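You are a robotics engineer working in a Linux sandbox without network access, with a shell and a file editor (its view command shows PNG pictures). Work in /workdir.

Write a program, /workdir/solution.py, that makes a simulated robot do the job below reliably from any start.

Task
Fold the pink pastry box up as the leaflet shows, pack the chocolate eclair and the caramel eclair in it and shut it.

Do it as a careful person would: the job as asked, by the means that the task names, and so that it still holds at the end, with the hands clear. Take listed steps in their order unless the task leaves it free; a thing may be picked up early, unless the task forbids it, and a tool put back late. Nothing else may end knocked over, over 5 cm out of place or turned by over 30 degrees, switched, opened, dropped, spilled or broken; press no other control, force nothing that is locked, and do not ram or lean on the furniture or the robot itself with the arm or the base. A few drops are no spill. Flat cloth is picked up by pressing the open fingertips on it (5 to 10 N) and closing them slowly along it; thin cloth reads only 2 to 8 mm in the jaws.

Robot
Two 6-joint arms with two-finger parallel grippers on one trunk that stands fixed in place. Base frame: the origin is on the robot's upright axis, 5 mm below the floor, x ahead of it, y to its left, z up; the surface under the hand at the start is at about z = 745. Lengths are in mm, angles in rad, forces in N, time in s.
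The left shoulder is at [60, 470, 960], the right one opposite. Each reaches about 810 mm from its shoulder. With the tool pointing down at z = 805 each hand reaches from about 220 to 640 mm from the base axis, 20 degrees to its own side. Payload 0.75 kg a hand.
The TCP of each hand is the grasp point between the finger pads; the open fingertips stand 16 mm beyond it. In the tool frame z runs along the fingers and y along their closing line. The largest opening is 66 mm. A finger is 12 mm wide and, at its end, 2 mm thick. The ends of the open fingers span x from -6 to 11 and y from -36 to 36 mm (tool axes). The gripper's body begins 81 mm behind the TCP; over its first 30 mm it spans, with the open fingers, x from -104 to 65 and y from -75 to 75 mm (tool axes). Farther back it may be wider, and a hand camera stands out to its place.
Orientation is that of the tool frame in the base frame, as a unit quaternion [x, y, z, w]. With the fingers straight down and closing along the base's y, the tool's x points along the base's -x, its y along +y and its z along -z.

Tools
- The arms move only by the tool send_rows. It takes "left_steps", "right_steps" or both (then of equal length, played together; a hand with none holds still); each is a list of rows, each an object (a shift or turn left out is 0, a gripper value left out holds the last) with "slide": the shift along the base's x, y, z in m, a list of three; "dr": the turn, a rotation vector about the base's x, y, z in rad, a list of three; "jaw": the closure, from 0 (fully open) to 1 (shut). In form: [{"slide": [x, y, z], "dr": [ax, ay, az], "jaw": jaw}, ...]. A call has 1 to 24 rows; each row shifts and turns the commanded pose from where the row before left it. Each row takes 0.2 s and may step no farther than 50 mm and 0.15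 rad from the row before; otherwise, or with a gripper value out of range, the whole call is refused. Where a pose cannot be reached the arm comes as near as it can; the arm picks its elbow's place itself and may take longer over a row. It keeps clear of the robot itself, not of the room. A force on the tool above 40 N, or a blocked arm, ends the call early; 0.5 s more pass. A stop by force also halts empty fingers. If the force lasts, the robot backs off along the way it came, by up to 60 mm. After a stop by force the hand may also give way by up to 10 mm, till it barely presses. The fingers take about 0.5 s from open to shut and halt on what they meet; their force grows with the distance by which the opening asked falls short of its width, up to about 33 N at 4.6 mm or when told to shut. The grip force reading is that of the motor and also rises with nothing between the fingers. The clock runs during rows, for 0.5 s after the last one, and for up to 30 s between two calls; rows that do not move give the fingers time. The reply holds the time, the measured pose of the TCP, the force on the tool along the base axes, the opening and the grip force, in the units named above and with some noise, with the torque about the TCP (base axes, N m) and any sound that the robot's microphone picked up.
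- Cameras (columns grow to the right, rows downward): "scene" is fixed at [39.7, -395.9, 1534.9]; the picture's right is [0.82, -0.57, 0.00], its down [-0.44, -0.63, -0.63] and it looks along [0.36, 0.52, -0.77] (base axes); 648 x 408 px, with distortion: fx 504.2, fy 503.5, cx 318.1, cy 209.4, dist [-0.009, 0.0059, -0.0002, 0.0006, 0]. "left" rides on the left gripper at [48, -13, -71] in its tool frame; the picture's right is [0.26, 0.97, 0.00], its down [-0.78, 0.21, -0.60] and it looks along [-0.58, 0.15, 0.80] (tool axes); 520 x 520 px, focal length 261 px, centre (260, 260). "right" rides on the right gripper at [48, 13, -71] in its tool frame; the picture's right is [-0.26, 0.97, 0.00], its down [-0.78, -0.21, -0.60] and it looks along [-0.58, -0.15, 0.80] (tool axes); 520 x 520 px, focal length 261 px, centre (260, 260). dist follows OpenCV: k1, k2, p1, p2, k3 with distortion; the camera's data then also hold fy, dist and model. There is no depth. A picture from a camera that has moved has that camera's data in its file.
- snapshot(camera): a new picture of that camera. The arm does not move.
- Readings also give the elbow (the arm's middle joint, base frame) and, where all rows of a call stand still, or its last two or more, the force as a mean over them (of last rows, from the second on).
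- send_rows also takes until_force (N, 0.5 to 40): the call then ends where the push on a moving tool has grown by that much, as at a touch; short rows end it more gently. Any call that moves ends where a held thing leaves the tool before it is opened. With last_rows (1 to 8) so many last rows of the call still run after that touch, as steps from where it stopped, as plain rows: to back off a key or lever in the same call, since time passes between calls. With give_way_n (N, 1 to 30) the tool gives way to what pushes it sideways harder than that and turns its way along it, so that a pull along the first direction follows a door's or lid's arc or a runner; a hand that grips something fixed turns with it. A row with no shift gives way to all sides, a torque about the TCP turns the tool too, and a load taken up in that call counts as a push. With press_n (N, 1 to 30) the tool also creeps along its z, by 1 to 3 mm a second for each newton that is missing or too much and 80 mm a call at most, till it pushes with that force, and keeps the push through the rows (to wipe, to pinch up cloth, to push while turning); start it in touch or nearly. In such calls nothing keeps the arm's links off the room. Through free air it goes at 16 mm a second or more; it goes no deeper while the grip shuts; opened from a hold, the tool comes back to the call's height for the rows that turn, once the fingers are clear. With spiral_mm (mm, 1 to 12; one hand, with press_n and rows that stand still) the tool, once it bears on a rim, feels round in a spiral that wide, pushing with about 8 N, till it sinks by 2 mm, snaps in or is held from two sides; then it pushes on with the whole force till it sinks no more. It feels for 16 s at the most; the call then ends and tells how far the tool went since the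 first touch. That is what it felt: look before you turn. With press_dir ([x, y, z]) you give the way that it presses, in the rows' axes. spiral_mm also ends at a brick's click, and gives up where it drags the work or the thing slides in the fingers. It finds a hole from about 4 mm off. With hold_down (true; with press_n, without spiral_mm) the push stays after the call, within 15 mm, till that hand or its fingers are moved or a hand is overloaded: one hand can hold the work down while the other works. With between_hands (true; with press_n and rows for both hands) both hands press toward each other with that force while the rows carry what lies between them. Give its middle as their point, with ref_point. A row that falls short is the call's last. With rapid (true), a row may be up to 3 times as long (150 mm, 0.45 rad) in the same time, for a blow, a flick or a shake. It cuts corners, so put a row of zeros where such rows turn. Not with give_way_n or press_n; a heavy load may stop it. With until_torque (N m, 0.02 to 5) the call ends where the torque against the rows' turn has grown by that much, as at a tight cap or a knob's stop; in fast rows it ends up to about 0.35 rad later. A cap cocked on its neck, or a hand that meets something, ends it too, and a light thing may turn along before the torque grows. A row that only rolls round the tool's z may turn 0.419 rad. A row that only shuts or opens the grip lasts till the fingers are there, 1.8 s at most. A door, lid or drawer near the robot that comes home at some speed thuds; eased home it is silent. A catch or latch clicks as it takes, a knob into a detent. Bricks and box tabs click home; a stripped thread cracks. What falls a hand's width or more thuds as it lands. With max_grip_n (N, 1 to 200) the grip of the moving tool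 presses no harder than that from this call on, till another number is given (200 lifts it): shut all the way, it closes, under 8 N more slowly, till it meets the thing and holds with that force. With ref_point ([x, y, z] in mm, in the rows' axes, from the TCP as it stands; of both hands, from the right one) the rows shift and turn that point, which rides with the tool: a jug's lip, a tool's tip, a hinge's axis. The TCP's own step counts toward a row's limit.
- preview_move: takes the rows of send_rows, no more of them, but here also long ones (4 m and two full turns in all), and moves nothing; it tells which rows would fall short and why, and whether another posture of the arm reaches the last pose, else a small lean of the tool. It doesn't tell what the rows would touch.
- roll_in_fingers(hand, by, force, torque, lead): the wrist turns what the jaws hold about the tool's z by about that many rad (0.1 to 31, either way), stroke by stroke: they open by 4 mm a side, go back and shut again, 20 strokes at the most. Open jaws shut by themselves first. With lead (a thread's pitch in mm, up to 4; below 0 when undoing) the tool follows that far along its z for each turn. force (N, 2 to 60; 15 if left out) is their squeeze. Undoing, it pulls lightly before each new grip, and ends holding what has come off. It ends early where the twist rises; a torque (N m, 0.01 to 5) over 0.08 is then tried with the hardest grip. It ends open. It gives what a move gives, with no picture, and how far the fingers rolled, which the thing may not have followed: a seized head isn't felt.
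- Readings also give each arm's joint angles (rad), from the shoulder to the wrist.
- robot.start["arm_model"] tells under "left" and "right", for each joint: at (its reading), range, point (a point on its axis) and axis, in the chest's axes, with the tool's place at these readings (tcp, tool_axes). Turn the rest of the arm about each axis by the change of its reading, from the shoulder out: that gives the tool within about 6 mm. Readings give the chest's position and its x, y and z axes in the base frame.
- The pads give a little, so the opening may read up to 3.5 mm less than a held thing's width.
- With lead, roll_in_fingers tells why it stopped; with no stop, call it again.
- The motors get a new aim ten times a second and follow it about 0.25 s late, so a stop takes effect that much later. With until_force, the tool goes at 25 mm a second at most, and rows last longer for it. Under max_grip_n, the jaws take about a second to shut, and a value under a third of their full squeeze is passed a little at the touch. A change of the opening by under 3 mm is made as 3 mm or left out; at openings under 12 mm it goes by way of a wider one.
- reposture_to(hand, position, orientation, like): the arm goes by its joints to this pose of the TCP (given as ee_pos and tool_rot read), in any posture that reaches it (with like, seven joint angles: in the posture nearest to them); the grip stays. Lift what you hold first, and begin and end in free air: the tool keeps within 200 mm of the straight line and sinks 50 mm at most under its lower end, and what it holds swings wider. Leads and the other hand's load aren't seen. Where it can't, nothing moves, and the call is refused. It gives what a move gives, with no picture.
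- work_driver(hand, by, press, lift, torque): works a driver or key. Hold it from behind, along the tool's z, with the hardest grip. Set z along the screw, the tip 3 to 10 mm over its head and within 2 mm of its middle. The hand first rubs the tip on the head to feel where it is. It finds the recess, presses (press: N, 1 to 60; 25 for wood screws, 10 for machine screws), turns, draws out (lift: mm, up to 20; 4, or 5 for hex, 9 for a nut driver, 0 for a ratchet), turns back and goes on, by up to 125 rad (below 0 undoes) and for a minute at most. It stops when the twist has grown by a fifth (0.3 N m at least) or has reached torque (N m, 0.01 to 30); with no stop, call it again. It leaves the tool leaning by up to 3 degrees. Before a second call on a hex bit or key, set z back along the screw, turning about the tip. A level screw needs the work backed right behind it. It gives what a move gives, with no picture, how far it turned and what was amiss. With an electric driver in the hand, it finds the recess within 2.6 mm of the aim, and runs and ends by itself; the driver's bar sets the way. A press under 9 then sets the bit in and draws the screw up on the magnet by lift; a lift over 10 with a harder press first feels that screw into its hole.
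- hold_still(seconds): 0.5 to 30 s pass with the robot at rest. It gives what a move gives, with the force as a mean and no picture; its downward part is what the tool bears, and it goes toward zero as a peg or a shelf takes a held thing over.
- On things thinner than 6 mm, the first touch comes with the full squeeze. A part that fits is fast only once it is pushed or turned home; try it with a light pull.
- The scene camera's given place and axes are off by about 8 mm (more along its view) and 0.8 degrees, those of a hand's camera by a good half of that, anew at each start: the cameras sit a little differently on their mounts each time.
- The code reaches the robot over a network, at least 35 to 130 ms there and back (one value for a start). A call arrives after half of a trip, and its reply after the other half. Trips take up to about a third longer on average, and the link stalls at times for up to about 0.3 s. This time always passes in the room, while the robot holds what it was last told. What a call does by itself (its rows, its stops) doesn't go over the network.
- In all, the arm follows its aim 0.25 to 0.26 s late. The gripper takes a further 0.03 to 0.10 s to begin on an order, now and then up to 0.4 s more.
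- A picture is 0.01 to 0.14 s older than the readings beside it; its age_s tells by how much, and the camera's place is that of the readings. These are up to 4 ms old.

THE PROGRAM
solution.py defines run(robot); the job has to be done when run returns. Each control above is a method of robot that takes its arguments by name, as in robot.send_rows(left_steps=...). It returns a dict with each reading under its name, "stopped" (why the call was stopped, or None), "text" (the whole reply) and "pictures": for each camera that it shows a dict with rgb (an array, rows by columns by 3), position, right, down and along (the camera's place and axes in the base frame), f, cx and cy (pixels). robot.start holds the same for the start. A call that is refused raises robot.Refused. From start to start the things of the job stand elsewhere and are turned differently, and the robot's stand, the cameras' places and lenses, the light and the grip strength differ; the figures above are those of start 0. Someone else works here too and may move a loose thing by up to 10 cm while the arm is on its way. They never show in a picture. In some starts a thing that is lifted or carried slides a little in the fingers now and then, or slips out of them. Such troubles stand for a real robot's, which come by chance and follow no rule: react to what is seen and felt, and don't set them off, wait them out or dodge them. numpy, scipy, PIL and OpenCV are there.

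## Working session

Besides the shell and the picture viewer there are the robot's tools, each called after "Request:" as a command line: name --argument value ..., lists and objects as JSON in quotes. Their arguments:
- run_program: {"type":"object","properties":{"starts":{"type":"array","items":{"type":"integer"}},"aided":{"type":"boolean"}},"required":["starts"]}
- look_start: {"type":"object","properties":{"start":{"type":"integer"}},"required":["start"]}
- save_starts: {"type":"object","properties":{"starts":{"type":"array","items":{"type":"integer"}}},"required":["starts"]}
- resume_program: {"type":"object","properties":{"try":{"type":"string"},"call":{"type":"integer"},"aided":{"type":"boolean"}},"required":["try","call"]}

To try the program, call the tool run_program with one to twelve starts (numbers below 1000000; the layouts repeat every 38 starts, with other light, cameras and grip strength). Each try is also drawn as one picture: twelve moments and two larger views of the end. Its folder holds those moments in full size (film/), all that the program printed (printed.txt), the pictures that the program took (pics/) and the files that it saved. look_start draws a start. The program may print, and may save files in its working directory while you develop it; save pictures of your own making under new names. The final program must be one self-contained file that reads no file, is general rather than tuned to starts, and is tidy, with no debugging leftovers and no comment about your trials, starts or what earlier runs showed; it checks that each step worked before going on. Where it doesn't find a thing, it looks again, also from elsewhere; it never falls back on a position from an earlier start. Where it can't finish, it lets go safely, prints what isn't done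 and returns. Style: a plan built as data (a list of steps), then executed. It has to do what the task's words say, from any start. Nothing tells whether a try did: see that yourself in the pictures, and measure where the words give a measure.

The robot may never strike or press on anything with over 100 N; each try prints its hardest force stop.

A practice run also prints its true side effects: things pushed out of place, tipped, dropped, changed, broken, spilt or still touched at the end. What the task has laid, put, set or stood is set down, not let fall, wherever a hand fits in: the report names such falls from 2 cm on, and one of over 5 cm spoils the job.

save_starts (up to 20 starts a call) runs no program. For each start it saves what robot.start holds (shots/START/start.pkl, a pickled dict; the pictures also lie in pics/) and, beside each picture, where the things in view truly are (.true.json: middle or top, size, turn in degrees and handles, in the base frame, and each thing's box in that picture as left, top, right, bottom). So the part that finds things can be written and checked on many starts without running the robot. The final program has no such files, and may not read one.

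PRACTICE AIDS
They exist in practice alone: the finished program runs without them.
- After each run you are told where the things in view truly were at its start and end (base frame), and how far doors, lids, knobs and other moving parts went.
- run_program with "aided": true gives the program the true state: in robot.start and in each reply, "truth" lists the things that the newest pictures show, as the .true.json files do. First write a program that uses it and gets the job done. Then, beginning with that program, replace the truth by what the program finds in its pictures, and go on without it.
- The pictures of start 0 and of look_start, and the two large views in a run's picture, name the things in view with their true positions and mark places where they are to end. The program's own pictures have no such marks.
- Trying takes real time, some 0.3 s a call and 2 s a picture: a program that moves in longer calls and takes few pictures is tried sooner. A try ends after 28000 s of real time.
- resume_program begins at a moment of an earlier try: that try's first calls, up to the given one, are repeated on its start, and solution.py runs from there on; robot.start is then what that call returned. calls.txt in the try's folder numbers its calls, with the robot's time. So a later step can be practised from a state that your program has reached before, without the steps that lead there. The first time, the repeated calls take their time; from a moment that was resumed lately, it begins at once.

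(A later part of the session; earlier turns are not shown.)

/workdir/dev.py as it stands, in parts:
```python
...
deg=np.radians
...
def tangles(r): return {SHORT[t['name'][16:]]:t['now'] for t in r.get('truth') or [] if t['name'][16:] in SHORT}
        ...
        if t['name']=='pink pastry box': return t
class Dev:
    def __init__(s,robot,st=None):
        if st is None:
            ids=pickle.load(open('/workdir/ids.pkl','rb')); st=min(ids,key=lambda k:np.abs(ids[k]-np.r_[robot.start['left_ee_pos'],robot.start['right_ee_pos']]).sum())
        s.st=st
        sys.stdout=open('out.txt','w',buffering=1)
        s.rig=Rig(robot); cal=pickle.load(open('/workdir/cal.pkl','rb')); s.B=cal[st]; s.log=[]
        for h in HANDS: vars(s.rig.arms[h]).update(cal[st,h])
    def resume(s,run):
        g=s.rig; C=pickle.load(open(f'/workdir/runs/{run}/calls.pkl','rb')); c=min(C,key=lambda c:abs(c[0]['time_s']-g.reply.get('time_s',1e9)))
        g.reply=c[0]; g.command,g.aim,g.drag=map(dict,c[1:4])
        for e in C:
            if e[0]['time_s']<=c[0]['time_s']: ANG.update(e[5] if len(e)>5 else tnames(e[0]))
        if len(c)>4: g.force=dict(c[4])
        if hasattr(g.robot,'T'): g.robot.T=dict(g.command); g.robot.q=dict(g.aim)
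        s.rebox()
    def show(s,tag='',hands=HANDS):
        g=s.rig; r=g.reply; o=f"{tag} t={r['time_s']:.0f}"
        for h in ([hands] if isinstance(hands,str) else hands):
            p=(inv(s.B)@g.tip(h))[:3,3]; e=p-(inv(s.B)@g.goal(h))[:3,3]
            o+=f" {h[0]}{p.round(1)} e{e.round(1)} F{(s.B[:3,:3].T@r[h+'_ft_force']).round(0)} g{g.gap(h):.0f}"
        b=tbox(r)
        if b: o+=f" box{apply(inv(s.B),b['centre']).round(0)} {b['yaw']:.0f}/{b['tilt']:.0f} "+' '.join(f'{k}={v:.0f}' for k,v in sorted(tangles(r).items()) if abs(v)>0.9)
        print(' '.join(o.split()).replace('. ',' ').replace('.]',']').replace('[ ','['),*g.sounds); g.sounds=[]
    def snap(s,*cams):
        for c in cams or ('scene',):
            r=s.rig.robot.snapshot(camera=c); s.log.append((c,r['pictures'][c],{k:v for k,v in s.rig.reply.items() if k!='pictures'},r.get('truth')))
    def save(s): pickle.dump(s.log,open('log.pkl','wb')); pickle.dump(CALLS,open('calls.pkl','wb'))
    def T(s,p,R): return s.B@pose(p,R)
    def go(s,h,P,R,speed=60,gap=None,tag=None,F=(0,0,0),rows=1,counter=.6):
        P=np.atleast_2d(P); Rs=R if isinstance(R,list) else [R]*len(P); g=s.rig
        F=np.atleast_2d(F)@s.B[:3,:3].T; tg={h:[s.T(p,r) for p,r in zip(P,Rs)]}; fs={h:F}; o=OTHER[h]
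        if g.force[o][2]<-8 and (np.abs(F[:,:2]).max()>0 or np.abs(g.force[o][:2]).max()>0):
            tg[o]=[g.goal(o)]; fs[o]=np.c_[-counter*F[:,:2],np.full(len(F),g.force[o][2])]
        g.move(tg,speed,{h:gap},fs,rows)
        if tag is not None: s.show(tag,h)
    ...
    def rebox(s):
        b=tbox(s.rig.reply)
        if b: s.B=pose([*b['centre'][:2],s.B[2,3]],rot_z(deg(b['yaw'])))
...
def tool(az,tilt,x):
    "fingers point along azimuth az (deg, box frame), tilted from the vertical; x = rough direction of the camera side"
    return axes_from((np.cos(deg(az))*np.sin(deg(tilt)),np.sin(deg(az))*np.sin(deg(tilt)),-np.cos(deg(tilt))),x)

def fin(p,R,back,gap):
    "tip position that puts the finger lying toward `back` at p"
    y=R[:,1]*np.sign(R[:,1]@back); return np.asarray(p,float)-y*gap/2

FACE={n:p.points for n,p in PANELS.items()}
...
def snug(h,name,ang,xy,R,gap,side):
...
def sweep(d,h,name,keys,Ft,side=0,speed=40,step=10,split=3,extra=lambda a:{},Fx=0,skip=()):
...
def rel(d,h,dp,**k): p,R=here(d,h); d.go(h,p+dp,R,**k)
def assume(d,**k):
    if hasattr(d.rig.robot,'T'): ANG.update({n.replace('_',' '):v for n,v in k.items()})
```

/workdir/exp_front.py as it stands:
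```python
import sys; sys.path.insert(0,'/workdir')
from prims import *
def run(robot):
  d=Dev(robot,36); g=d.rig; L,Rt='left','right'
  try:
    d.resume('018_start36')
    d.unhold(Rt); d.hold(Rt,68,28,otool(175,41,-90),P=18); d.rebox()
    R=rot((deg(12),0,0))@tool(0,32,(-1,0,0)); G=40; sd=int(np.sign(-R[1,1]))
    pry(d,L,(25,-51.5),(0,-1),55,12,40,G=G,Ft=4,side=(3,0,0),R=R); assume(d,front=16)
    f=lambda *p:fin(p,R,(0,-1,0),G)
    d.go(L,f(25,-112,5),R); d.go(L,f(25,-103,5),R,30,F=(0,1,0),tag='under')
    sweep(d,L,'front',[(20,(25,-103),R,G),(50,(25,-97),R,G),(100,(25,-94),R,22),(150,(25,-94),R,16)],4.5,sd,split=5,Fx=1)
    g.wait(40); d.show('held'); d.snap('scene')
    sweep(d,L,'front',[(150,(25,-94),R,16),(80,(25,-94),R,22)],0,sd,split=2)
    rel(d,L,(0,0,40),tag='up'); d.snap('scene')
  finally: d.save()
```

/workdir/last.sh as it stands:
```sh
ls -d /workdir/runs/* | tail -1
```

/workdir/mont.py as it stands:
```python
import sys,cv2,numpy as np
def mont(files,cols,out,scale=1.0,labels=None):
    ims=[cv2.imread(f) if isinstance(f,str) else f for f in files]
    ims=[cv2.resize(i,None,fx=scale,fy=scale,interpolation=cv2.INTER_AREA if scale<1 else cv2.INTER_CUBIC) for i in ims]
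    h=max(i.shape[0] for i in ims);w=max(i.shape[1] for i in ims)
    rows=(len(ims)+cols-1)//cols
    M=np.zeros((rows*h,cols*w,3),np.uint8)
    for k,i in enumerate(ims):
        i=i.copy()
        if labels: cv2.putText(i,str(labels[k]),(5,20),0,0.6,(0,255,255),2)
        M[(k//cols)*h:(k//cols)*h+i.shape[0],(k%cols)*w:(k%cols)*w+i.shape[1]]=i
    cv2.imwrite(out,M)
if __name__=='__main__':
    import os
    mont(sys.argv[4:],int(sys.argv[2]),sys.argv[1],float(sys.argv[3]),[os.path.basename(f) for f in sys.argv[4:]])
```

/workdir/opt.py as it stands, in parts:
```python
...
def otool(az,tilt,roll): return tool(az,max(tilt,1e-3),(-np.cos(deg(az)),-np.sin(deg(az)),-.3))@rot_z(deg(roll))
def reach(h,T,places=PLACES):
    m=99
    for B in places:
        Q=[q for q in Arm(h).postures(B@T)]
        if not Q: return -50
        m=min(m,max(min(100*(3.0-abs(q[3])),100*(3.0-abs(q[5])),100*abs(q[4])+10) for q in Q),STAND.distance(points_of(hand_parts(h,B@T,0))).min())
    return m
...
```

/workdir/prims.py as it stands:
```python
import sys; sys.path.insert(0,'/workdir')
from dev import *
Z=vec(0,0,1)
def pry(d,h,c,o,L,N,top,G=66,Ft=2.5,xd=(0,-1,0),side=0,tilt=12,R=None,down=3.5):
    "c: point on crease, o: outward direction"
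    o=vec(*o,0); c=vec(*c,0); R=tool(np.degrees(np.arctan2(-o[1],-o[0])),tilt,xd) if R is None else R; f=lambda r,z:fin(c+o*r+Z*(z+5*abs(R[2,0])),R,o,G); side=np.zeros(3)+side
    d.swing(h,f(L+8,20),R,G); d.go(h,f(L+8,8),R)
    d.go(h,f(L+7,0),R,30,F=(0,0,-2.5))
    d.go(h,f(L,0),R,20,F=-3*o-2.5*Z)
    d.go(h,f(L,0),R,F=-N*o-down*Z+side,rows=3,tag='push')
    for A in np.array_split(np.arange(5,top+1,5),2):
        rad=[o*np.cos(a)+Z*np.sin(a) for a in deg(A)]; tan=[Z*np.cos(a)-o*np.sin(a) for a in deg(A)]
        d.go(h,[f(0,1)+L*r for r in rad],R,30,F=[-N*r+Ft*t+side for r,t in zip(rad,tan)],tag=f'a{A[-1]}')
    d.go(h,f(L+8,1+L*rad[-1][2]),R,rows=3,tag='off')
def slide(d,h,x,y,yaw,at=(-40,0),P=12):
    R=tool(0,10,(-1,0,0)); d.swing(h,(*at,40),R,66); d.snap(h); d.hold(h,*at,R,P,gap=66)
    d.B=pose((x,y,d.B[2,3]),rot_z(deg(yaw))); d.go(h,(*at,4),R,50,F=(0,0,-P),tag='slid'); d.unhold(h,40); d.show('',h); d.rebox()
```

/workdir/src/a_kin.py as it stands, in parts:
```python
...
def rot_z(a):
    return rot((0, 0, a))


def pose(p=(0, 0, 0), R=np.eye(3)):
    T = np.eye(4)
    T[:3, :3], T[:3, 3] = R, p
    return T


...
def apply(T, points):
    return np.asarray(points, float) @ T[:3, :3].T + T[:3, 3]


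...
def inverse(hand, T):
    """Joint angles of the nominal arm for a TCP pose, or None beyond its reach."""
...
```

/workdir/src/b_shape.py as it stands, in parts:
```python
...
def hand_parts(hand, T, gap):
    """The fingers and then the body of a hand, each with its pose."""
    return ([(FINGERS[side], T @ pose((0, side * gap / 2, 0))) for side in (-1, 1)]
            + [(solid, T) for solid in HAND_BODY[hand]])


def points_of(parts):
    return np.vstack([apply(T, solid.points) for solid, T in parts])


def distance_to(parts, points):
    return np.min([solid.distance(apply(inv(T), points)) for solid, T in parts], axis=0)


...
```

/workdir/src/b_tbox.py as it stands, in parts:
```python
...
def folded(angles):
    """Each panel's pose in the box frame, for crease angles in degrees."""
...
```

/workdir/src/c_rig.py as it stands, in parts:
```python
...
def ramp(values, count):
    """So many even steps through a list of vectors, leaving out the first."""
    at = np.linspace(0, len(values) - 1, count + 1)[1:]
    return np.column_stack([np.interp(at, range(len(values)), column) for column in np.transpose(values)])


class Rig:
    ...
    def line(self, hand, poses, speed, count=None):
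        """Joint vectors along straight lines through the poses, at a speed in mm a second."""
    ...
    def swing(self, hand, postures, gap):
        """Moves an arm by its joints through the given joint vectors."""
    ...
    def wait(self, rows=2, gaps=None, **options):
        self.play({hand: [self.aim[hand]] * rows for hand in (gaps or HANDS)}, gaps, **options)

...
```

View /workdir/v/a.png

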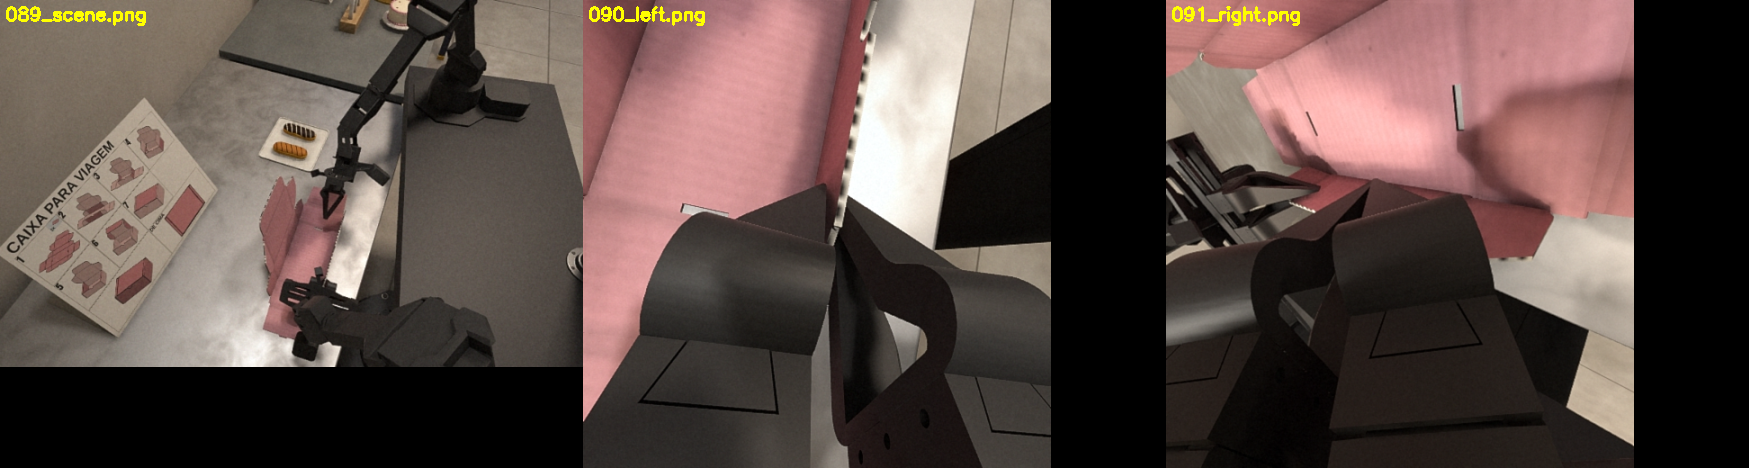

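```bash
cd /workdir && cp solution.py exp_front.py && cat > o2.py <<'E'
from opt import *
PL=[pose((x,y,740),rot_z(deg(a))) for x,y,a in((380,40,-90),(370,110,-84),(400,110,-96),(370,0,-96),(400,0,-84))]
def osearch(h,scenes,other,gap=0,n=500,pen=lambda v:0,lo=(0,0,-180),hi=(360,50,180),skip=(),top=4,cap=30):
    "scenes: (tip position, angles)"
    rng=np.random.default_rng(0); O=np.vstack([points_of(hand_parts(OTHER[h],T,3)) for T in other])[::2] if other else np.array([[0,0,900.]])
    C=[np.vstack([apply(F,FACE[k]) for k,F in folded(a).items() if k not in skip]) for p,a in scenes]; C=[c[c[:,2]>5] for c in C]
    def score(v,show=False):
        R=otool(*v); r=min(reach(h,pose(p,R),PL) for p,a in scenes[::len(scenes)-1 or 1])
        if r<0 and not show: return -100
        c=np.min([(lambda P:(distance_to(P,O).min()*.6,distance_to(P[2:],card).min(),distance_to(P[:2],card).min()+20,points_of(P[2:])[:,2].min()))(hand_parts(h,pose(p,R),gap)) for (p,a),card in zip(scenes,C)],0)
        if show: print(v.round(0),'hands*.6/body/fing+20/table',c.round(0),'reach',round(r),'x',R[:,0])
        return min(*c,r,cap)-pen(v)
    V=rng.uniform(lo,hi,(n,3)); S=np.array([score(v) for v in V])
    for i in np.argsort(-S)[:top]:
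        v,s=V[i],S[i]
        for k in range(60):
            w=np.clip(v+rng.normal(size=3)*(8,3,10)*(1.3-k/60),lo,hi); t=score(w)
            if t>s: v,s=w,t
        score(v,True)
if __name__=='__main__':
  for h in HANDS:
    s=-SIDE[h]
    other=[pose((-62,-51.5,32),tool(0,45,(1,0,1)))] if h=='right' else [pose((30,-51.5,32),tool(180,45,(-1,0,1)))]
    for e,y in(('front',-85),('back',85)):
        n=f'{h} {e} ear'; sc=[]
        for a in(0,50,100,140):
            A={'front':88,'back':82,'left wing':20,n:a}; sc.append((apply(folded(A)[n],(s*113,y,-6)),A))
        print(n); osearch(h,sc,other,skip=(n,),pen=lambda v:.3*v[1],top=3)
E
time python3 o2.py
```

```text
left front ear
[ 75.  14. -61.] hands*.6/body/fing+20/table [ 24.  24.  24. 106.] reach 27 x [ 0.73 -0.68 -0.12]
[116.   5. 171.] hands*.6/body/fing+20/table [ 22.  20.  28. 123.] reach 33 x [-0.57  0.82  0.09]
[ 76.   9. 128.] hands*.6/body/fing+20/table [ 25.  25.  25. 114.] reach 28 x [-0.62  0.78  0.1 ]
left back ear
[ 57.  49. 138.] hands*.6/body/fing+20/table [32. 22. 32. 22.] reach 26 x [-0.3   0.77  0.56]
[59. 41. 15.] hands*.6/body/fing+20/table [29. 15. 27. 55.] reach 22 x [-0.59 -0.49 -0.63]
[ 71.  41. -35.] hands*.6/body/fing+20/table [25. 19. 19. 64.] reach 30 x [ 0.34 -0.77 -0.54]
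right front ear
[153.   8. -90.] hands*.6/body/fing+20/table [ 35.  27.  28. 116.] reach 40 x [ 0.45  0.89 -0.  ]
[ 91.   7. 180.] hands*.6/body/fing+20/table [ 35.  29.  30. 123.] reach 30 x [-0.02  0.99  0.12]
[ 133.    4. -107.] hands*.6/body/fing+20/table [ 30.  27.  29. 120.] reach 40 x [0.49 0.87 0.02]
right back ear
[ 113.   38. -145.] hands*.6/body/fing+20/table [36. 25. 26. 48.] reach 29 x [0.29 0.81 0.51]
[120.  41. -97.] hands*.6/body/fing+20/table [34. 20. 35. 52.] reach 20 x [0.81 0.57 0.09]
[112.  41.  79.] hands*.6/body/fing+20/table [43. 20. 33. 52.] reach 29 x [-0.86 -0.5  -0.12]
real	0m11.846s
user	0m11.981s
sys	0m0.064s
```

```bash
cd /workdir && sed -i 's/pen=lambda v:.3\*v\[1\],top=3)/top=3,lo=(90+90*s-30,30,-180),hi=(90+90*s+30,55,180),cap=40)/' o2.py && python3 o2.py
```

```text
left front ear
[   9.   50. -107.] hands*.6/body/fing+20/table [37. 26. 26. 33.] reach 43 x [ 0.34 -0.91  0.22]
[ 11.  48. -25.] hands*.6/body/fing+20/table [36. 25. 25. 50.] reach 28 x [-0.51 -0.53 -0.68]
[-2. 40. 64.] hands*.6/body/fing+20/table [36. 26. 28. 56.] reach 28 x [-0.3   0.91 -0.28]
left back ear
[26. 55. 92.] hands*.6/body/fing+20/table [55. 24. 35. 24.] reach 42 x [-0.41  0.91  0.03]
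[ 26.  55. -90.] hands*.6/body/fing+20/table [53. 23. 32. 24.] reach 58 x [ 0.45 -0.89  0.  ]
[ 27.  55. -87.] hands*.6/body/fing+20/table [54. 23. 34. 23.] reach 58 x [ 0.43 -0.9  -0.05]
right front ear
[174.  54.  25.] hands*.6/body/fing+20/table [53. 28. 28. 40.] reach 29 x [ 0.49 -0.48 -0.73]
[179.  32. -62.] hands*.6/body/fing+20/table [48. 27. 27. 72.] reach 34 x [ 0.41  0.88 -0.25]
[176.  30. -73.] hands*.6/body/fing+20/table [50. 27. 26. 75.] reach 28 x [ 0.32  0.93 -0.15]
right back ear
[156.  53. -89.] hands*.6/body/fing+20/table [67. 24. 40. 28.] reach 29 x [ 0.42  0.91 -0.01]
[154.  54. -91.] hands*.6/body/fing+20/table [66. 25. 40. 25.] reach 32 x [0.43 0.9  0.02]
[159.  54. -88.] hands*.6/body/fing+20/table [71. 24. 40. 25.] reach 36 x [ 0.37  0.93 -0.03]
```

```bash
cd /workdir && cat >> prims.py <<'E'
def ear(d,h,e,top=150,wait=15):
    s=-SIDE[h]; n=f'{h} {e} ear'; xy=(s*114,-84 if e=='front' else 84)
    R=tool(90+90*s,42,(0,1,0)) if e=='front' else tool(90+68*s,48,(0,1,0))
    p,nn=snug(h,n,{**ANG,n:-3},xy,R,0,0); d.swing(h,p-6*nn-30*R[:,2],R,0); d.go(h,p-6*nn,R)
    sweep(d,h,n,[(0,xy,R,0),(top,xy,R,0)],1.5,speed=60,step=15,split=2)
    d.rig.wait(wait)
    sweep(d,h,n,[(top,xy,R,0),(60,xy,R,0)],0,speed=80,step=15,split=1); assume(d,**{n:82})
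    rel(d,h,-35*R[:,2],tag='out')
def pinch(d,h,x,z=32,P=7):
    s=-SIDE[h]; R=tool(90+90*s,45,(-s,0,1)); p=vec(s*x,-51.5,z)
    d.swing(h,p+(0,0,45),R,24); d.go(h,p,R); d.go(h,p,R,gap=0,rows=5); d.go(h,p,R,F=(0,0,-P),rows=2,tag='pinched')
def letgo(d,h):
    rel(d,h,(0,0,0),rows=1); rel(d,h,(0,0,0),gap=24,rows=3); rel(d,h,(0,0,45),tag='let go')
E
cat > solution.py <<'E'
import sys; sys.path.insert(0,'/workdir')
from prims import *
def run(robot):
  d=Dev(robot,36); g=d.rig; L,Rt='left','right'
  try:
    d.resume('022_start36')
    ear(d,Rt,'back'); ear(d,Rt,'front'); d.rebox()
    pinch(d,Rt,28); letgo(d,L); d.rebox()
    ear(d,L,'front'); ear(d,L,'back'); d.snap('scene',L,Rt)
  finally: d.save()
E
python3 fake.py 36 113.2 | tail -12
```

```text
  CLEAR hands/stand/table [124. -12.  25.] before   CLEAR hands/stan
  CLEAR hands/stand/table [107.  -8.  25.] before right front ear 75
last: out t=185 l[-127.1 23.8 62.5] e[0 -0 0.1] F[0 1 0] g0
```

```bash
cd /workdir && sed -i 's/R=tool(90+90\*s,42,(0,1,0)) if/R=tool(90+90*s,42,(s,.5,-1)) if/' prims.py && python3 fake.py 36 113.2 | tail -12
```

```text
last: out t=183 l[-127.1 23.8 62.5] e[0 -0 0.1] F[0 1 0] g0
```

Request:
resume_program --try "022_start36" --call 69 --aided true

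```text
start 36: the program ran to its end; ended at 189 s after 40 calls; force stops 0; side effects: pastry box front is still touched; pastry box right front ear is still touched; picture: runs/023_start36/film.png
truly, at the start (base frame, mm): pink pastry box middle [356.0, 6.0, 735.0], turned -98.0 degrees; chocolate eclair middle [464.0, -342.0, 750.0], turned 168.0 degrees; pink pastry box inside top [360.0, 6.0, 736.0], turned -98.0 degrees; caramel eclair middle [477.0, -267.0, 750.0], turned 172.0 degrees; pink pastry box front wall middle [278.0, 16.0, 735.0], turned to 0.0 degrees (shut 90.0, open 0.0); pink pastry box back wall middle [435.0, -4.0, 735.0], turned to -0.0 degrees (shut 90.0, open 0.0); pink pastry box left outer wall middle [371.0, 116.0, 735.0], turned to -0.0 degrees (shut 90.0, open 0.0); pink pastry box left front ear middle [293.0, 118.0, 735.0], turned to -0.0 degrees (shut 90.0, open 0.0); pink pastry box left back ear middle [447.0, 97.0, 735.0], turned to 0.0 degrees (shut 90.0, open 0.0); pink pastry box right outer wall middle [341.0, -104.0, 735.0], turned to -0.0 degrees (shut 90.0, open 0.0); pink pastry box left wall top middle [375.0, 147.0, 735.0], turned to -0.0 degrees (shut 90.0, open 0.0); pink pastry box right front ear middle [266.0, -85.0, 735.0], turned to -0.0 degrees (shut 90.0, open 0.0); pink pastry box right back ear middle [420.0, -106.0, 735.0], turned to 0.0 degrees (shut 90.0, open 0.0); pink pastry box right wall top middle [337.0, -135.0, 735.0], turned to -0.0 degrees (shut 90.0, open 0.0); pink pastry box left inner wall middle [379.0, 176.0, 735.0], turned to -0.0 degrees (shut 90.0, open 0.0); pink pastry box lid middle [511.0, -15.0, 735.0], turned to -0.0 degrees (shut 90.0, open 0.0)
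truly, at the end (base frame, mm): pink pastry box middle [372.0, 40.0, 735.0], turned -95.0 degrees; chocolate eclair middle [464.0, -342.0, 750.0], turned 168.0 degrees; pink pastry box inside top [376.0, 40.0, 736.0], turned -95.0 degrees; caramel eclair middle [477.0, -267.0, 750.0], turned 172.0 degrees; pink pastry box front wall middle [320.0, 44.0, 762.0], turned to 89.0 degrees (shut 90.0, open 0.0); pink pastry box right front ear middle [336.0, -39.0, 761.0], turned to 86.0 degrees (shut 90.0, open 0.0); pink pastry box left back ear middle [424.0, 119.0, 768.0], turned to 81.5 degrees (shut 90.0, open 0.0); pink pastry box left wall top middle [383.0, 182.0, 735.0], turned to -0.0 degrees (shut 90.0, open 0.0); pink pastry box left outer wall middle [381.0, 151.0, 735.0], turned to 0.1 degrees (shut 90.0, open 0.0); pink pastry box left inner wall middle [386.0, 211.0, 735.0], turned to -0.0 degrees (shut 90.0, open 0.0); pink pastry box left lid wing middle [476.0, 123.0, 830.0], turned to 20.7 degrees (shut 90.0, open 0.0); pink pastry box left front ear middle [349.0, 123.0, 761.0], turned to 87.7 degrees (shut 90.0, open 0.0); pink pastry box right outer wall middle [363.0, -71.0, 735.0], turned to 0.6 degrees (shut 90.0, open 0.0); pink pastry box right back ear middle [411.0, -49.0, 768.0], turned to 76.1 degrees (shut 90.0, open 0.0); pink pastry box right wall top middle [361.0, -101.0, 735.0], turned to 0.2 degrees (shut 90.0, open 0.0); pink pastry box back wall middle [437.0, 35.0, 759.0], turned to 60.1 degrees (shut 90.0, open 0.0)
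truly, parts that move: pink pastry box front wall turns from 90 (shut) to 0 (open) degrees: 0 at the start, 0 to 89.4 on the way, 89 at the end; pink pastry box back wall turns from 90 (shut) to 0 (open) degrees: -0 at the start, -0 to 90 on the way, 60.1 at the end; pink pastry box left outer wall turns from 90 (shut) to 0 (open) degrees: -0 at the start, -0 to 0.1 on the way, 0.1 at the end; pink pastry box left front ear turns from 90 (shut) to 0 (open) degrees: -0 at the start, -0 to 154.1 on the way, 87.7 at the end; pink pastry box left back ear turns from 90 (shut) to 0 (open) degrees: 0 at the start, -1.2 to 143.7 on the way, 81.5 at the end; pink pastry box right outer wall turns from 90 (shut) to 0 (open) degrees: -0 at the start, -0 to 2.8 on the way, 0.6 at the end; pink pastry box left wall top turns from 90 (shut) to 0 (open) degrees: -0 at the start, -0 to -0 on the way, -0 at the end; pink pastry box right front ear turns from 90 (shut) to 0 (open) degrees: -0 at the start, -0.8 to 161.8 on the way, 86 at the end
```

```bash
cd /workdir && D=$(./last.sh); cat $D/out.txt; tail -4 $D/calls.txt | cut -c1-50; python3 mont.py v/a.png 3 0.7 $(ls $D/pics/*.png | tail -3)
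```

```text
right back ear 75 t=119 r[94.7 27.1 38.8] e[1 -1 -1.5] F[6 -2 2] g0 box[0 -1 2] -97/0 B=90 F=88 lbe=-1 lfe=8 rbe=70 rw=-1
right back ear 150 t=120 r[55.8 38.3 37.2] e[2.6 0.5 -0.8] F[4 -4 3] g0 box[-1 1 2] -95/0 B=65 F=88 lfe=10 rbe=134 rw=-1
right back ear 60 t=126 r[103.7 40.7 40.5] e[0.2 -1.6 -1.3] F[-4 3 -4] g0 box[-1 1 2] -95/0 F=88 lbe=-1 lfe=10 rbe=76 rw=-1
out t=127 r[127.2 31.9 64.8] e[-0.4 -0.6 -0.5] F[-4 3 -5] g0 box[-1 1 2] -95/0 F=88 lbe=-1 lfe=10 rbe=76 rw=-1
right front ear 75 t=133 r[95.2 -23.9 33.6] e[1.1 -2.7 -1.5] F[5 -3 3] g0 box[-1 2 2] -95/0 F=88 lbe=-1 lfe=11 rbe=76 rfe=66 rw=-1
right front ear 150 t=134 r[57 -29.8 32.9] e[2.2 -1.5 -1.9] F[7 -1 2] g0 box[-1 1 2] -95/0 B=65 F=88 lbe=-1 lfe=10 rbe=76 rfe=162
right front ear 60 t=139 r[101.2 -26.9 34.8] e[-0.2 -1.1 -0.1] F[-5 2 -5] g0 box[-1 1 2] -95/0 F=88 lbe=-1 lfe=10 rbe=76 rfe=92 rw=-1
out t=141 r[125.4 -27.1 60.4] e[0.5 -1.4 -0.5] F[-5 3 -4] g0 box[-1 1 2] -95/0 F=88 lbe=-1 lfe=10 rbe=76 rfe=92 rw=-1
pinched t=153 r[27.5 -51.6 36.2] e[-0.5 -0.1 4.2] F[-6 4 14] g2 box[-1 -0 2] -95/0 B=65 F=89 lbe=-1 lfe=10 rbe=76 rfe=86
let go t=156 l[-60 -52.1 79.9] e[-0.2 -1 0.4] F[3 4 -4] g24 box[0 0 2] -94/0 B=65 F=89 lbe=-1 lfe=12 lw=21 rbe=76 rfe=86
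left front ear 75 t=167 l[-94.8 -21.9 34.9] e[-0.8 -1.2 0.3] F[-4 -3 2] g0 box[0 0 2] -95/0 B=65 F=89 lbe=-1 lfe=73 lw=21 rbe=76 rfe=86
left front ear 150 t=168 l[-56.4 -29.4 34.1] e[-1.5 -2 -0.4] F[-4 -2 3] g0 box[0 0 2] -95/0 B=65 F=89 lbe=-1 lfe=153 lw=21 rbe=76 rfe=86
left front ear 60 t=173 l[-101.1 -24.5 36 ] e[0.4 0.7 1.5] F[3 4 -4] g0 box[0 0 2] -95/0 B=65 F=89 lbe=-1 lfe=88 lw=21 rbe=76 rfe=86
out t=174 l[-124.4 -25.2 61.3] e[0.5 -0 0.8] F[2 4 -4] g0 box[0 0 2] -95/0 B=65 F=89 lbe=-1 lfe=88 lw=21 rbe=76 rfe=86
left back ear 75 t=181 l[-93.9 36.5 45.6] e[-0.2 -0.3 1.3] F[0 5 -5] g0 box[0 0 2] -95/0 B=86 F=89 lbe=67 lfe=88 lw=21 rbe=76 rfe=86
left back ear 150 t=183 l[-53.9 45.2 40.5] e[-1 -1 0.6] F[-4 -5 2] g0 box[0 0 2] -95/0 B=60 F=89 lbe=142 lfe=88 lw=21 rbe=76 rfe=86
left back ear 60 t=188 l[-104 44.4 41.9] e[-0.5 -1 -0.6] F[1 1 1] g0 box[0 0 2] -95/0 B=60 F=89 lbe=82 lfe=88 lw=21 rbe=76 rfe=86
out t=189 l[-127.2 36.2 67.5] e[0.4 0.5 1.6] F[3 5 -4] g0 box[0 0 2] -95/0 B=60 F=89 lbe=82 lfe=88 lw=21 rbe=76 rfe=86
106 188.8 s send_rows
107 188.9 s snapshot
108 189.0 s snapshot
109 189.1 s snapshot
```

```bash
cd /workdir && cp solution.py exp_ears.py; grep -l " l[oti]=" runs/*/out.txt; grep -h " l[oti]=" runs/01*/out.txt | cut -c1-140 | head; ls runs/017_start36
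```

```text
runs/010_start36/out.txt
runs/010_start7/out.txt
runs/011_start36/out.txt
runs/012_start36/out.txt
runs/013_start36/out.txt
runs/015_start36/out.txt
z16 t=52 l[-55.3 -55.6 21.9] e[-0.3 -1.7 -1 ] F[0 -1 -3] g66 box[1 9 2] -109/0 F=0 lo=0 rbe=0 ro=0 rw=0
a30 t=53 l[-55 -54.6 26.2] e[0 -0.7 -0.7] F[1 -1 -4] g66 box[1 9 2] -109/0 F=0 lo=0 rbe=0 ro=0 rw=0
a45 t=54 l[-54.8 -48.2 34 ] e[0.2 -0.7 -1.1] F[-0 -1 -4] g66 box[1 9 2] -109/0 F=0 lo=0 rbe=0 ro=0 rw=0
a60 t=55 l[-55.8 -40.5 40.9] e[-0.8 -1.3 -0.6] F[-5 -5 1] g66 box[1 9 2] -109/0 F=0 lo=0 rbe=0 ro=0 rw=0
a75 t=56 l[-55.4 -30.6 44.9] e[-0.4 -1 -0.6] F[-4 -6 1] g66 box[1 9 2] -109/0 F=0 lo=0 rbe=0 ro=0
a90 t=57 l[-55.3 -19.9 46.4] e[-0.3 -0.7 -0.5] F[-5 -6 1] g66 box[1 9 2] -109/0 F=0 lo=0 rbe=0 ro=0
a75 t=58 l[-55.9 -30.3 44.6] e[-0.9 -0.7 -0.9] F[5 7 -1] g66 box[1 9 2] -109/0 F=0 lo=0 rbe=0 ro=0
a60 t=59 l[-56.5 -39.6 41.5] e[-1.5 -0.4 -0 ] F[5 7 -3] g66 box[1 9 2] -109/0 F=0 lo=0 rbe=0 ro=0 rw=0
a45 t=60 l[-56 -48 34.8] e[-1 -0.4 -0.4] F[5 6 -4] g66 box[1 9 2] -109/0 F=0 lo=0 rbe=0 ro=0 rw=0
a60 t=61 l[-55.6 -41.2 40.3] e[-0.6 -1.9 -1.2] F[-3 -6 1] g66 box[1 9 2] -109/0 F=0 lo=0 rbe=0 ro=0 rw=0
calls.pkl
calls.txt
film
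film.png
log.pkl
out.txt
printed.txt
solution.py
```

```bash
cd /workdir && grep -h " l[oti]=" runs/015*/out.txt | cut -c1-140 | head -6; grep -n "pry(" runs/015_start36/solution.py
```

```text
a120 t=49 l[-55.2 -46.7 65.1] e[-1.1 -9.7 -0.5] F[-15 -25 18] g65 box[0 5 2] -99/0 F=100 lfe=24 lo=-2 lt=2
a70 t=51 l[-55.5 -72.4 67.8] e[-1.5 -0.1 -0.9] F[2 3 -5] g66 box[1 5 2] -99/0 F=67 lfe=26 lt=1
t=55 l[-55.5 -72.5 68 ] e[-1.5 -0.2 -0.7] F[1 4 -5] g66 r[-28.3 23.6 3.6] e[2.7 3.7 -0.4] F[9 -3 20] g0 box[1 5 2] -99/0 F=67 lfe=26 lt=1
3:def pry(d,h,hx,L,y,N,top,G=66):
21:    pry(d,'left',80,47.3,-74,9,45)
```

```bash
cd /workdir && cat >> prims.py <<'E'
def nudge_back(d,h,to=97):
    s=-SIDE[h]; R=tool(90+90*s,60,(0,-1,0)); n=h+' wing'
    P=[apply(folded({**ANG,'back':a})[n],(s*105,168,-4)) for a in np.linspace(ANG['back']-8,to,6)]
    d.swing(h,P[0]-40*R[:,2],R,0); d.go(h,P[0],R); d.go(h,P[1:],R,tag='nudged'); d.go(h,P[3:5][::-1],R); assume(d,back=80); rel(d,h,-45*R[:,2],tag='out')
def side(d,h,y=-8):
    s=-SIDE[h]
    pry(d,h,(s*83.2,-28),(s,0),114.9,6,45,Ft=1.3,xd=(0,1,0)); assume(d,**{h+' outer':19})
    def way(W,tag=None,speed=50,rows=1):
        Rs=[tool(90+90*s,t,(0,1,0)) for u,z,t,G,*_ in W]; P=[fin((s*u,y,z),R,(-s,0,0),G) for (u,z,t,G,*_),R in zip(W,Rs)]
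        n=max(rows,len(d.rig.line(h,[d.T(p,R) for p,R in zip(P,Rs)],speed))); G=ramp([[d.rig.gap(h)]]+[[w[3]] for w in W],n)[:,0]
        d.go(h,P,Rs,speed,G,tag,[(s*w[4],0,w[5]) for w in W],rows=n)
    way([(215,85,30,0,0,0)],speed=100); way([(215,20,55,0,0,0)],speed=100); way([(182,12,55,0,0,0)],'under')
    arc=lambda a,t:(83.2+102*np.cos(deg(a))+5*np.sin(deg(a)),1.5+102*np.sin(deg(a))-5*np.cos(deg(a)),t,0,-1.4*np.sin(deg(a)),1.4*np.cos(deg(a)))
    way([arc(a,55) for a in(20,35,50)],'o50'); way([arc(63,52),arc(76,46),arc(90,40)],'o90')
    way([(60,99,40,50,-2.4,-1.4)],'p30',rows=4); way([(42,82,33,62,-1.4,-2.4)],'p60'); way([(35,58,22,60,0,-3)],'p90')
    way([(39,38,12,50,1,-3)],'p115'); way([(48,24,5,39,2,-2)],'p135'); way([(62,18,3,24,2,0)],'p155'); way([(75,16,2,10,0,0)],'p180')
    rel(d,h,(0,0,0),gap=0,rows=4,tag='shut'); rel(d,h,(0,0,0),gap=30,rows=4,tag='open'); rel(d,h,(0,-5,60),tag='up')
E
cat > solution.py <<'E'
import sys; sys.path.insert(0,'/workdir')
from prims import *
def run(robot):
  d=Dev(robot,36); g=d.rig; L,Rt='left','right'
  try:
    d.resume('023_start36')
    nudge_back(d,L); side(d,L); d.snap('scene',L,Rt)
  finally: d.save()
E
python3 fake.py 36 188.8 | tail -12
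```

```text
last: off t=217 l[-173.8 -28 89.2] e[-0 -0 0.1] F[0 1 0] g66Traceback (most recent call last):
  File "/workdir/fake.py", line 22, in <module>
    try: runpy.run_path('/workdir/solution.py')['run'](Fake(st))
         ~~~~~~~~~~~~~~~~~~~~~~~~~~~~~~~~~~~~~~~~~~~~~^^^^^^^^^^
  File "/workdir/solution.py", line 7, in run
    nudge_back(d,L); side(d,L); d.snap('scene',L,Rt)
                     ~~~~^^^^^
  File "/workdir/prims.py", line 42, in side
    way([(215,85,30,0,0,0)],speed=100); way([(215,20,55,0,0,0)],speed=100); way([(182,12,55,0,0,0)],'under')
                                        ~~~^^^^^^^^^^^^^^^^^^^^^^^^^^^^^^^
  File "/workdir/prims.py", line 40, in way
    n=max(rows,len(d.rig.line(h,[d.T(p,R) for p,R in zip(P,Rs)],speed))); G=ramp([[d.rig.gap(h)]]+[[w[3]] for w in W],n)[:,0]
                   ~~~~~~~~~~^^^^^^^^^^^^^^^^^^^^^^^^^^^^^^^^^^^^^^^^^
  File "/workdir/src/c_rig.py", line 108, in line
    raise Failure(f"the {hand} hand cannot reach {T[:3, 3].round()}")
dev.Failure: the left hand cannot reach [383. 255. 786.]
```

```bash
cd /workdir && cat > jq.py <<'E'
from dev import *
def jq(h,p,R,places=((380,40,-90),(380,110,-90))):
    o=''
    for x,y,a in places:
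        q=inverse(h,pose((x,y,740),rot_z(deg(a)))@pose(p,R)@inv(TIP)); o+=f" {None if q is None else q.round(1)}"
    return o
if __name__=='__main__':
  for h in HANDS:
    s=-SIDE[h]
    for xd in (1,-1):
      for u,z,t in((215,20,55),(215,20,45),(175,7,12),(85,104,40),(35,58,22),(80,16,2)): print(h,xd,u,z,t,jq(h,(s*u,-8,z),tool(90+90*s,t,(0,xd,0))))
E
python3 jq.py
```

```text
left 1 215 20 55  [0.1 0.6 2.2 1.5 1.  1.9] [-0.1  0.6  2.2  1.3  1.   1.9]
left 1 215 20 45  [0.2 0.5 2.2 1.4 0.8 2.1] [-0.   0.5  2.3  1.2  0.9  2.1]
left 1 175 7 12  [ 0.6  0.5  2.   0.3  0.6 -2.8] [ 0.4  0.4  2.1  0.4  0.5 -3.1]
left 1 85 104 40  [0.6 0.4 2.  1.1 0.7 2.9] [0.4 0.3 2.1 1.1 0.7 2.7]
left 1 35 58 22  [ 0.8  0.5  1.7  0.4  0.7 -2.7] [ 0.7  0.4  1.9  0.5  0.6 -2.9]
left 1 80 16 2  [ 0.8  0.7  1.6  0.   0.9 -2.3] [ 0.7  0.5  1.8  0.   0.7 -2.4]
left -1 215 20 55  [ 0.1  0.6  2.2  1.5  1.  -1.2] [-0.1  0.6  2.2  1.3  1.  -1.2]
left -1 215 20 45  [ 0.2  0.5  2.2  1.4  0.8 -1. ] [-0.   0.5  2.2  1.2  0.9 -1. ]
left -1 175 7 12  [0.6 0.5 2.  0.3 0.6 0.3] [0.4 0.4 2.1 0.4 0.5 0.1]
left -1 85 104 40  [ 0.6  0.4  2.   1.1  0.7 -0.2] [ 0.4  0.3  2.1  1.1  0.7 -0.4]
left -1 35 58 22  [0.8 0.6 1.7 0.4 0.7 0.5] [0.7 0.4 1.9 0.5 0.6 0.3]
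left -1 80 16 2  [0.8 0.7 1.6 0.  0.9 0.8] [0.7 0.5 1.8 0.  0.8 0.7]
right 1 215 20 55  [0.4 0.6 2.1 1.7 0.9 2. ] [0.5 0.7 2.  1.8 0.8 2.1]
right 1 215 20 45  [0.4 0.6 2.1 1.5 0.7 2.2] [0.6 0.6 2.  1.5 0.6 2.4]
right 1 175 7 12  [ 0.8  0.6  1.8  0.3  0.6 -2.6] [ 0.9  0.7  1.5  0.2  0.7 -2.4]
right 1 85 104 40  [0.7 0.5 1.8 1.  0.6 3.1] [ 0.9  0.6  1.5  0.8  0.6 -2.9]
right 1 35 58 22  [ 0.9  0.7  1.4  0.3  0.8 -2.4] [ 1.   0.9  1.   0.3  0.9 -2.3]
right 1 80 16 2  [ 0.9  0.8  1.3  0.   1.  -2.2] [ 1.   1.1  0.8  0.   1.3 -2.1]
right -1 215 20 55  [ 0.4  0.6  2.1  1.6  0.9 -1.1] [ 0.5  0.7  2.   1.8  0.8 -1. ]
right -1 215 20 45  [ 0.4  0.6  2.1  1.5  0.7 -0.9] [ 0.6  0.6  2.   1.5  0.6 -0.7]
right -1 175 7 12  [0.7 0.6 1.8 0.3 0.6 0.5] [0.9 0.7 1.5 0.2 0.8 0.7]
right -1 85 104 40  [ 0.7  0.5  1.8  1.   0.6 -0. ] [0.8 0.6 1.5 0.8 0.6 0.2]
right -1 35 58 22  [0.9 0.7 1.4 0.3 0.8 0.7] [1.  0.9 1.  0.3 0.9 0.9]
right -1 80 16 2  [0.9 0.8 1.2 0.  1.  0.9] [1.  1.1 0.7 0.  1.3 1. ]
```

```bash
cd /workdir && python3 - <<'E'
s=open('prims.py').read()
s=s.replace("def side(d,h,y=-8)","def side(d,h,y=-15)").replace("Ft=1.3,xd=(0,1,0))","Ft=1.3)").replace("Rs=[tool(90+90*s,t,(0,1,0)) for u","Rs=[rot((deg(np.interp(u,[110,180],[22,0])),0,0))@tool(90+90*s,t,(0,-1,0)) for u")
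open('prims.py','w').write(s)
E
python3 fake.py 36 188.8 | tail -12
```

```text
  CLEAR hands/stand/table [153.  59.   1.] before under t=217 l[-182
last: up t=233 l[-80.1 -20 75.9] e[-0.1 -0 0.1] F[0 1 0] g30
```

Request:
resume_program --try "023_start36" --call 106 --aided true

```text
start 36: the program ran to its end; ended at 238 s after 32 calls; force stops 0; side effects: pastry box front is still touched; pastry box right front ear is still touched; picture: runs/024_start36/film.png
truly, at the start (base frame, mm): pink pastry box middle [356.0, 6.0, 735.0], turned -98.0 degrees; chocolate eclair middle [464.0, -342.0, 750.0], turned 168.0 degrees; pink pastry box inside top [360.0, 6.0, 736.0], turned -98.0 degrees; caramel eclair middle [477.0, -267.0, 750.0], turned 172.0 degrees; pink pastry box front wall middle [278.0, 16.0, 735.0], turned to 0.0 degrees (shut 90.0, open 0.0); pink pastry box back wall middle [435.0, -4.0, 735.0], turned to -0.0 degrees (shut 90.0, open 0.0); pink pastry box left outer wall middle [371.0, 116.0, 735.0], turned to -0.0 degrees (shut 90.0, open 0.0); pink pastry box left front ear middle [293.0, 118.0, 735.0], turned to -0.0 degrees (shut 90.0, open 0.0); pink pastry box left back ear middle [447.0, 97.0, 735.0], turned to 0.0 degrees (shut 90.0, open 0.0); pink pastry box right outer wall middle [341.0, -104.0, 735.0], turned to -0.0 degrees (shut 90.0, open 0.0); pink pastry box left wall top middle [375.0, 147.0, 735.0], turned to -0.0 degrees (shut 90.0, open 0.0); pink pastry box right front ear middle [266.0, -85.0, 735.0], turned to -0.0 degrees (shut 90.0, open 0.0); pink pastry box right back ear middle [420.0, -106.0, 735.0], turned to 0.0 degrees (shut 90.0, open 0.0); pink pastry box right wall top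 middle [337.0, -135.0, 735.0], turned to -0.0 degrees (shut 90.0, open 0.0); pink pastry box left inner wall middle [379.0, 176.0, 735.0], turned to -0.0 degrees (shut 90.0, open 0.0); pink pastry box lid middle [511.0, -15.0, 735.0], turned to -0.0 degrees (shut 90.0, open 0.0)
truly, at the end (base frame, mm): pink pastry box middle [372.0, 40.0, 735.0], turned -95.0 degrees; chocolate eclair middle [464.0, -342.0, 750.0], turned 168.0 degrees; pink pastry box inside top [376.0, 40.0, 736.0], turned -95.0 degrees; caramel eclair middle [477.0, -267.0, 750.0], turned 172.0 degrees; pink pastry box front wall middle [320.0, 44.0, 762.0], turned to 88.7 degrees (shut 90.0, open 0.0); pink pastry box right front ear middle [336.0, -39.0, 761.0], turned to 85.5 degrees (shut 90.0, open 0.0); pink pastry box left front ear middle [349.0, 123.0, 761.0], turned to 87.7 degrees (shut 90.0, open 0.0); pink pastry box left back ear middle [413.0, 120.0, 765.0], turned to 81.4 degrees (shut 90.0, open 0.0); pink pastry box left lid wing middle [443.0, 125.0, 840.0], turned to 20.9 degrees (shut 90.0, open 0.0); pink pastry box right outer wall middle [363.0, -70.0, 735.0], turned to 0.4 degrees (shut 90.0, open 0.0); pink pastry box left outer wall middle [381.0, 151.0, 735.0], turned to 0.3 degrees (shut 90.0, open 0.0); pink pastry box right back ear middle [400.0, -48.0, 765.0], turned to 76.0 degrees (shut 90.0, open 0.0); pink pastry box left wall top middle [383.0, 182.0, 735.0], turned to -0.4 degrees (shut 90.0, open 0.0); pink pastry box back wall middle [428.0, 36.0, 762.0], turned to 78.7 degrees (shut 90.0, open 0.0); pink pastry box right wall top middle [360.0, -101.0, 735.0], turned to 0.2 degrees (shut 90.0, open 0.0); pink pastry box lid middle [443.0, 35.0, 838.0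], turned to 1.2 degrees (shut 90.0, open 0.0)
truly, parts that move: pink pastry box front wall turns from 90 (shut) to 0 (open) degrees: 0 at the start, 0 to 89.4 on the way, 88.7 at the end; pink pastry box back wall turns from 90 (shut) to 0 (open) degrees: -0 at the start, -0 to 92.7 on the way, 78.7 at the end; pink pastry box left outer wall turns from 90 (shut) to 0 (open) degrees: -0 at the start, -0 to 0.3 on the way, 0.3 at the end; pink pastry box left front ear turns from 90 (shut) to 0 (open) degrees: -0 at the start, -0 to 154.1 on the way, 87.7 at the end; pink pastry box left back ear turns from 90 (shut) to 0 (open) degrees: 0 at the start, -1.2 to 143.7 on the way, 81.4 at the end; pink pastry box right outer wall turns from 90 (shut) to 0 (open) degrees: -0 at the start, -0 to 1 on the way, 0.4 at the end; pink pastry box left wall top turns from 90 (shut) to 0 (open) degrees: -0 at the start, -0.4 to -0 on the way, -0.4 at the end; pink pastry box right front ear turns from 90 (shut) to 0 (open) degrees: -0 at the start, -0.8 to 161.8 on the way, 85.5 at the end
```

```bash
cd /workdir && D=$(./last.sh); cat $D/out.txt; tail -4 $D/calls.txt | cut -c1-50; python3 mont.py v/a.png 3 0.7 $(ls $D/pics/*.png | tail -3)
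```

```text
nudged t=200 l[-106.8 32 117.5] e[-2 1.8 1.4] F[0 7 -4] g0 box[0 0 2] -95/0 B=93 F=89 lbe=82 lfe=88 lid=2 lw=29 rbe=76 rfe=86 rw=-1
out t=203 l[-143.2 67.1 140.3] e[0.6 0.5 0.6] F[2 6 -2] g0 box[0 0 2] -95/0 B=79 F=89 lbe=82 lfe=88 lid=1 lw=21 rbe=76 rfe=86 rw=-1
push t=210 l[-169.3 -28.9 7.6] e[-3.4 -0.9 0.8] F[-11 -4 11] g66 box[0 0 2] -95/0 B=79 F=89 lbe=82 lfe=88 lid=1 rbe=76 rfe=86
a25 t=212 l[-150.1 -29.5 58.7] e[4.9 -1.5 2.2] F[0 0 -4] g66 box[1 1 2] -95/0 B=79 F=89 lbe=82 lfe=88 lw=21 rbe=76 rfe=86
a45 t=214 l[-128.1 -30.4 88.7] e[4.1 -2.4 -0.4] F[-0 0 -4] g66 box[1 1 2] -95/0 B=79 F=89 lbe=82 lfe=88 lw=21 rbe=76 rfe=86
off t=215 l[-174.1 -27.8 90.6] e[-0.3 0.2 1.5] F[3 6 -3] g66 box[1 1 2] -95/0 B=79 F=89 lbe=82 lfe=88 lw=21 rbe=76 rfe=86
  CLEAR hands/stand/table [153.  59.   1.]
under t=219 l[-183 -15.4 12.4] e[-1 -0.4 0.4] F[-1 -2 4] g0 box[-0 1 2] -95/0 B=79 F=89 lbe=82 lfe=88 lid=1 rbe=76 rfe=86
o50 t=222 l[-152.3 -14.5 79.4] e[0.3 0.5 3 ] F[1 5 -4] g0 box[-0 1 2] -95/0 B=79 F=89 lbe=81 lfe=88 lw=21 rbe=76 rfe=86
o90 t=224 l[-88 -15.9 105.6] e[0.2 -0.9 2.1] F[0 0 -4] g0 box[-0 1 2] -95/0 B=79 F=89 lbe=81 lfe=88 lid=1 lw=21 rbe=76 rfe=86
p30 t=225 l[-78.7 -11 83.3] e[0.5 -2 -0.8] F[-3 -3 3] g50 box[-0 1 2] -95/0 B=79 F=89 lbe=81 lfe=88 lid=1 lw=21 rbe=76 rfe=86
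p60 t=226 l[-69.5 -10.5 63.3] e[-1.5 -1.8 -3.1] F[-3 -3 2] g62 box[-0 1 2] -95/0 B=79 F=89 lbe=81 lfe=88 lid=1 lw=21 rbe=76 rfe=86
p90 t=228 l[-65.7 -12.2 44.3] e[-2.9 -1.4 -3.3] F[-3 -3 3] g59 box[-0 1 2] -95/0 B=79 F=89 lbe=81 lfe=88 lw=21 rbe=76 rfe=86
p115 t=230 l[-67.7 -12.8 29.4] e[-4.2 0.3 -3.8] F[-4 -1 1] g50 box[-0 1 2] -95/0 B=79 F=89 lbe=81 lfe=88 lw=21 rbe=76 rfe=86
p135 t=231 l[-72.4 -12.8 19.7] e[-4.9 1.6 -2.7] F[-5 -4 2] g39 box[-0 1 2] -95/0 B=79 F=89 lbe=81 lfe=88 lw=21 rbe=76 rfe=86
p155 t=232 l[-77.9 -12.8 17 ] e[-3.9 1.9 -0.4] F[-4 -3 1] g24 box[-0 1 2] -95/0 B=79 F=89 lbe=81 lfe=88 lw=21 rbe=76 rfe=86
p180 t=233 l[-82.1 -14.4 15.1] e[-2.1 0.5 -0.7] F[4 3 -4] g10 box[-0 1 2] -95/0 B=79 F=89 lbe=81 lfe=88 lw=21 rbe=76 rfe=86
shut t=234 l[-80.1 -16.5 15.2] e[-0.1 -1.6 -0.6] F[7 5 0] g2 box[0 0 2] -95/0 B=79 F=89 lbe=81 lfe=89 lw=21 rbe=76 rfe=86
open t=236 l[-80.6 -15.1 15.6] e[-0.6 -0.2 -0.3] F[4 4 -4] g30 box[0 0 2] -95/0 B=79 F=89 lbe=81 lfe=88 lw=21 rbe=76 rfe=86
up t=238 l[-80.2 -18.8 77 ] e[-0.2 1.2 1.2] F[-1 -1 -4] g30 box[0 0 2] -95/0 B=79 F=89 lbe=81 lfe=88 lid=1 lw=21 rbe=76 rfe=86
135 237.5 s send_rows
136 237.6 s snapshot
137 237.7 s snapshot
138 237.8 s snapshot
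```

```bash
cd /workdir && python3 - <<'E'
s=open('prims.py').read()
a=s.index("    d.swing(h,f(L+8,20)"); b=s.index("def slide")
s=s[:a]+'''    d.swing(h,f(L+8,20),R,G); d.go(h,f(L+7,8),R)
    d.go(h,f(L+6,0),R,30,F=(0,0,-2.5)); z0=(inv(d.B)@d.rig.tip(h))[2,3]-f(0,0)[2]
    d.go(h,f(L,z0),R,10,F=-N*o-2*Z+side)
    d.go(h,f(L,z0),R,F=-N*o+side,rows=2,tag=f'push z0={z0:.1f}')
    for A,v in((np.degrees(vec(2,4,6,8)/L),10),(np.arange(np.degrees(12/L),top+1,4),40)):
        rad=[o*np.cos(a)+Z*np.sin(a) for a in deg(A)]; tan=[Z*np.cos(a)-o*np.sin(a) for a in deg(A)]
        d.go(h,[f(0,z0)+L*r for r in rad],R,v,F=[-N*r+Ft*t*min(1,.5+a/30)+side for r,t,a in zip(rad,tan,A)],tag=f'a{A[-1]:.0f}')
    d.go(h,f(L+8,1+L*rad[-1][2]),R,rows=3,tag='off')
'''+s[b:]
s=s.replace("114.9,6,45","114.9,7,45").replace("(215,20,55,","(215,20,52,").replace("(182,12,55,","(182,13,52,")
open('prims.py','w').write(s)
s=open('dev.py').read()
a=s.index("        if b: o+="); b=s.index("        print(' '.join(o.split())")
s=s[:a]+'''        if b:
            v=np.r_[b['centre'],b['yaw'],b['tilt']]
            if np.abs(v-SEEN.get('box',0)).max()>1.5: SEEN['box']=v; o+=f" box{apply(inv(s.B),b['centre']).round(0)} {b['yaw']:.0f}/{b['tilt']:.0f}"
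        for k,v in sorted(tangles(r).items()):
            if abs(v-SEEN.get(k,0))>2: SEEN[k]=v; o+=f' {k}={v:.0f}'
'''+s[b:]
s=s.replace("class Dev:","SEEN={}\nclass Dev:")
open('dev.py','w').write(s)
E
python3 fake.py 36 188.8 | tail -12
```

```text
last: up t=233 l[-80.1 -20 75.9] e[-0.1 -0 0.1] F[0 1 0] g30
```

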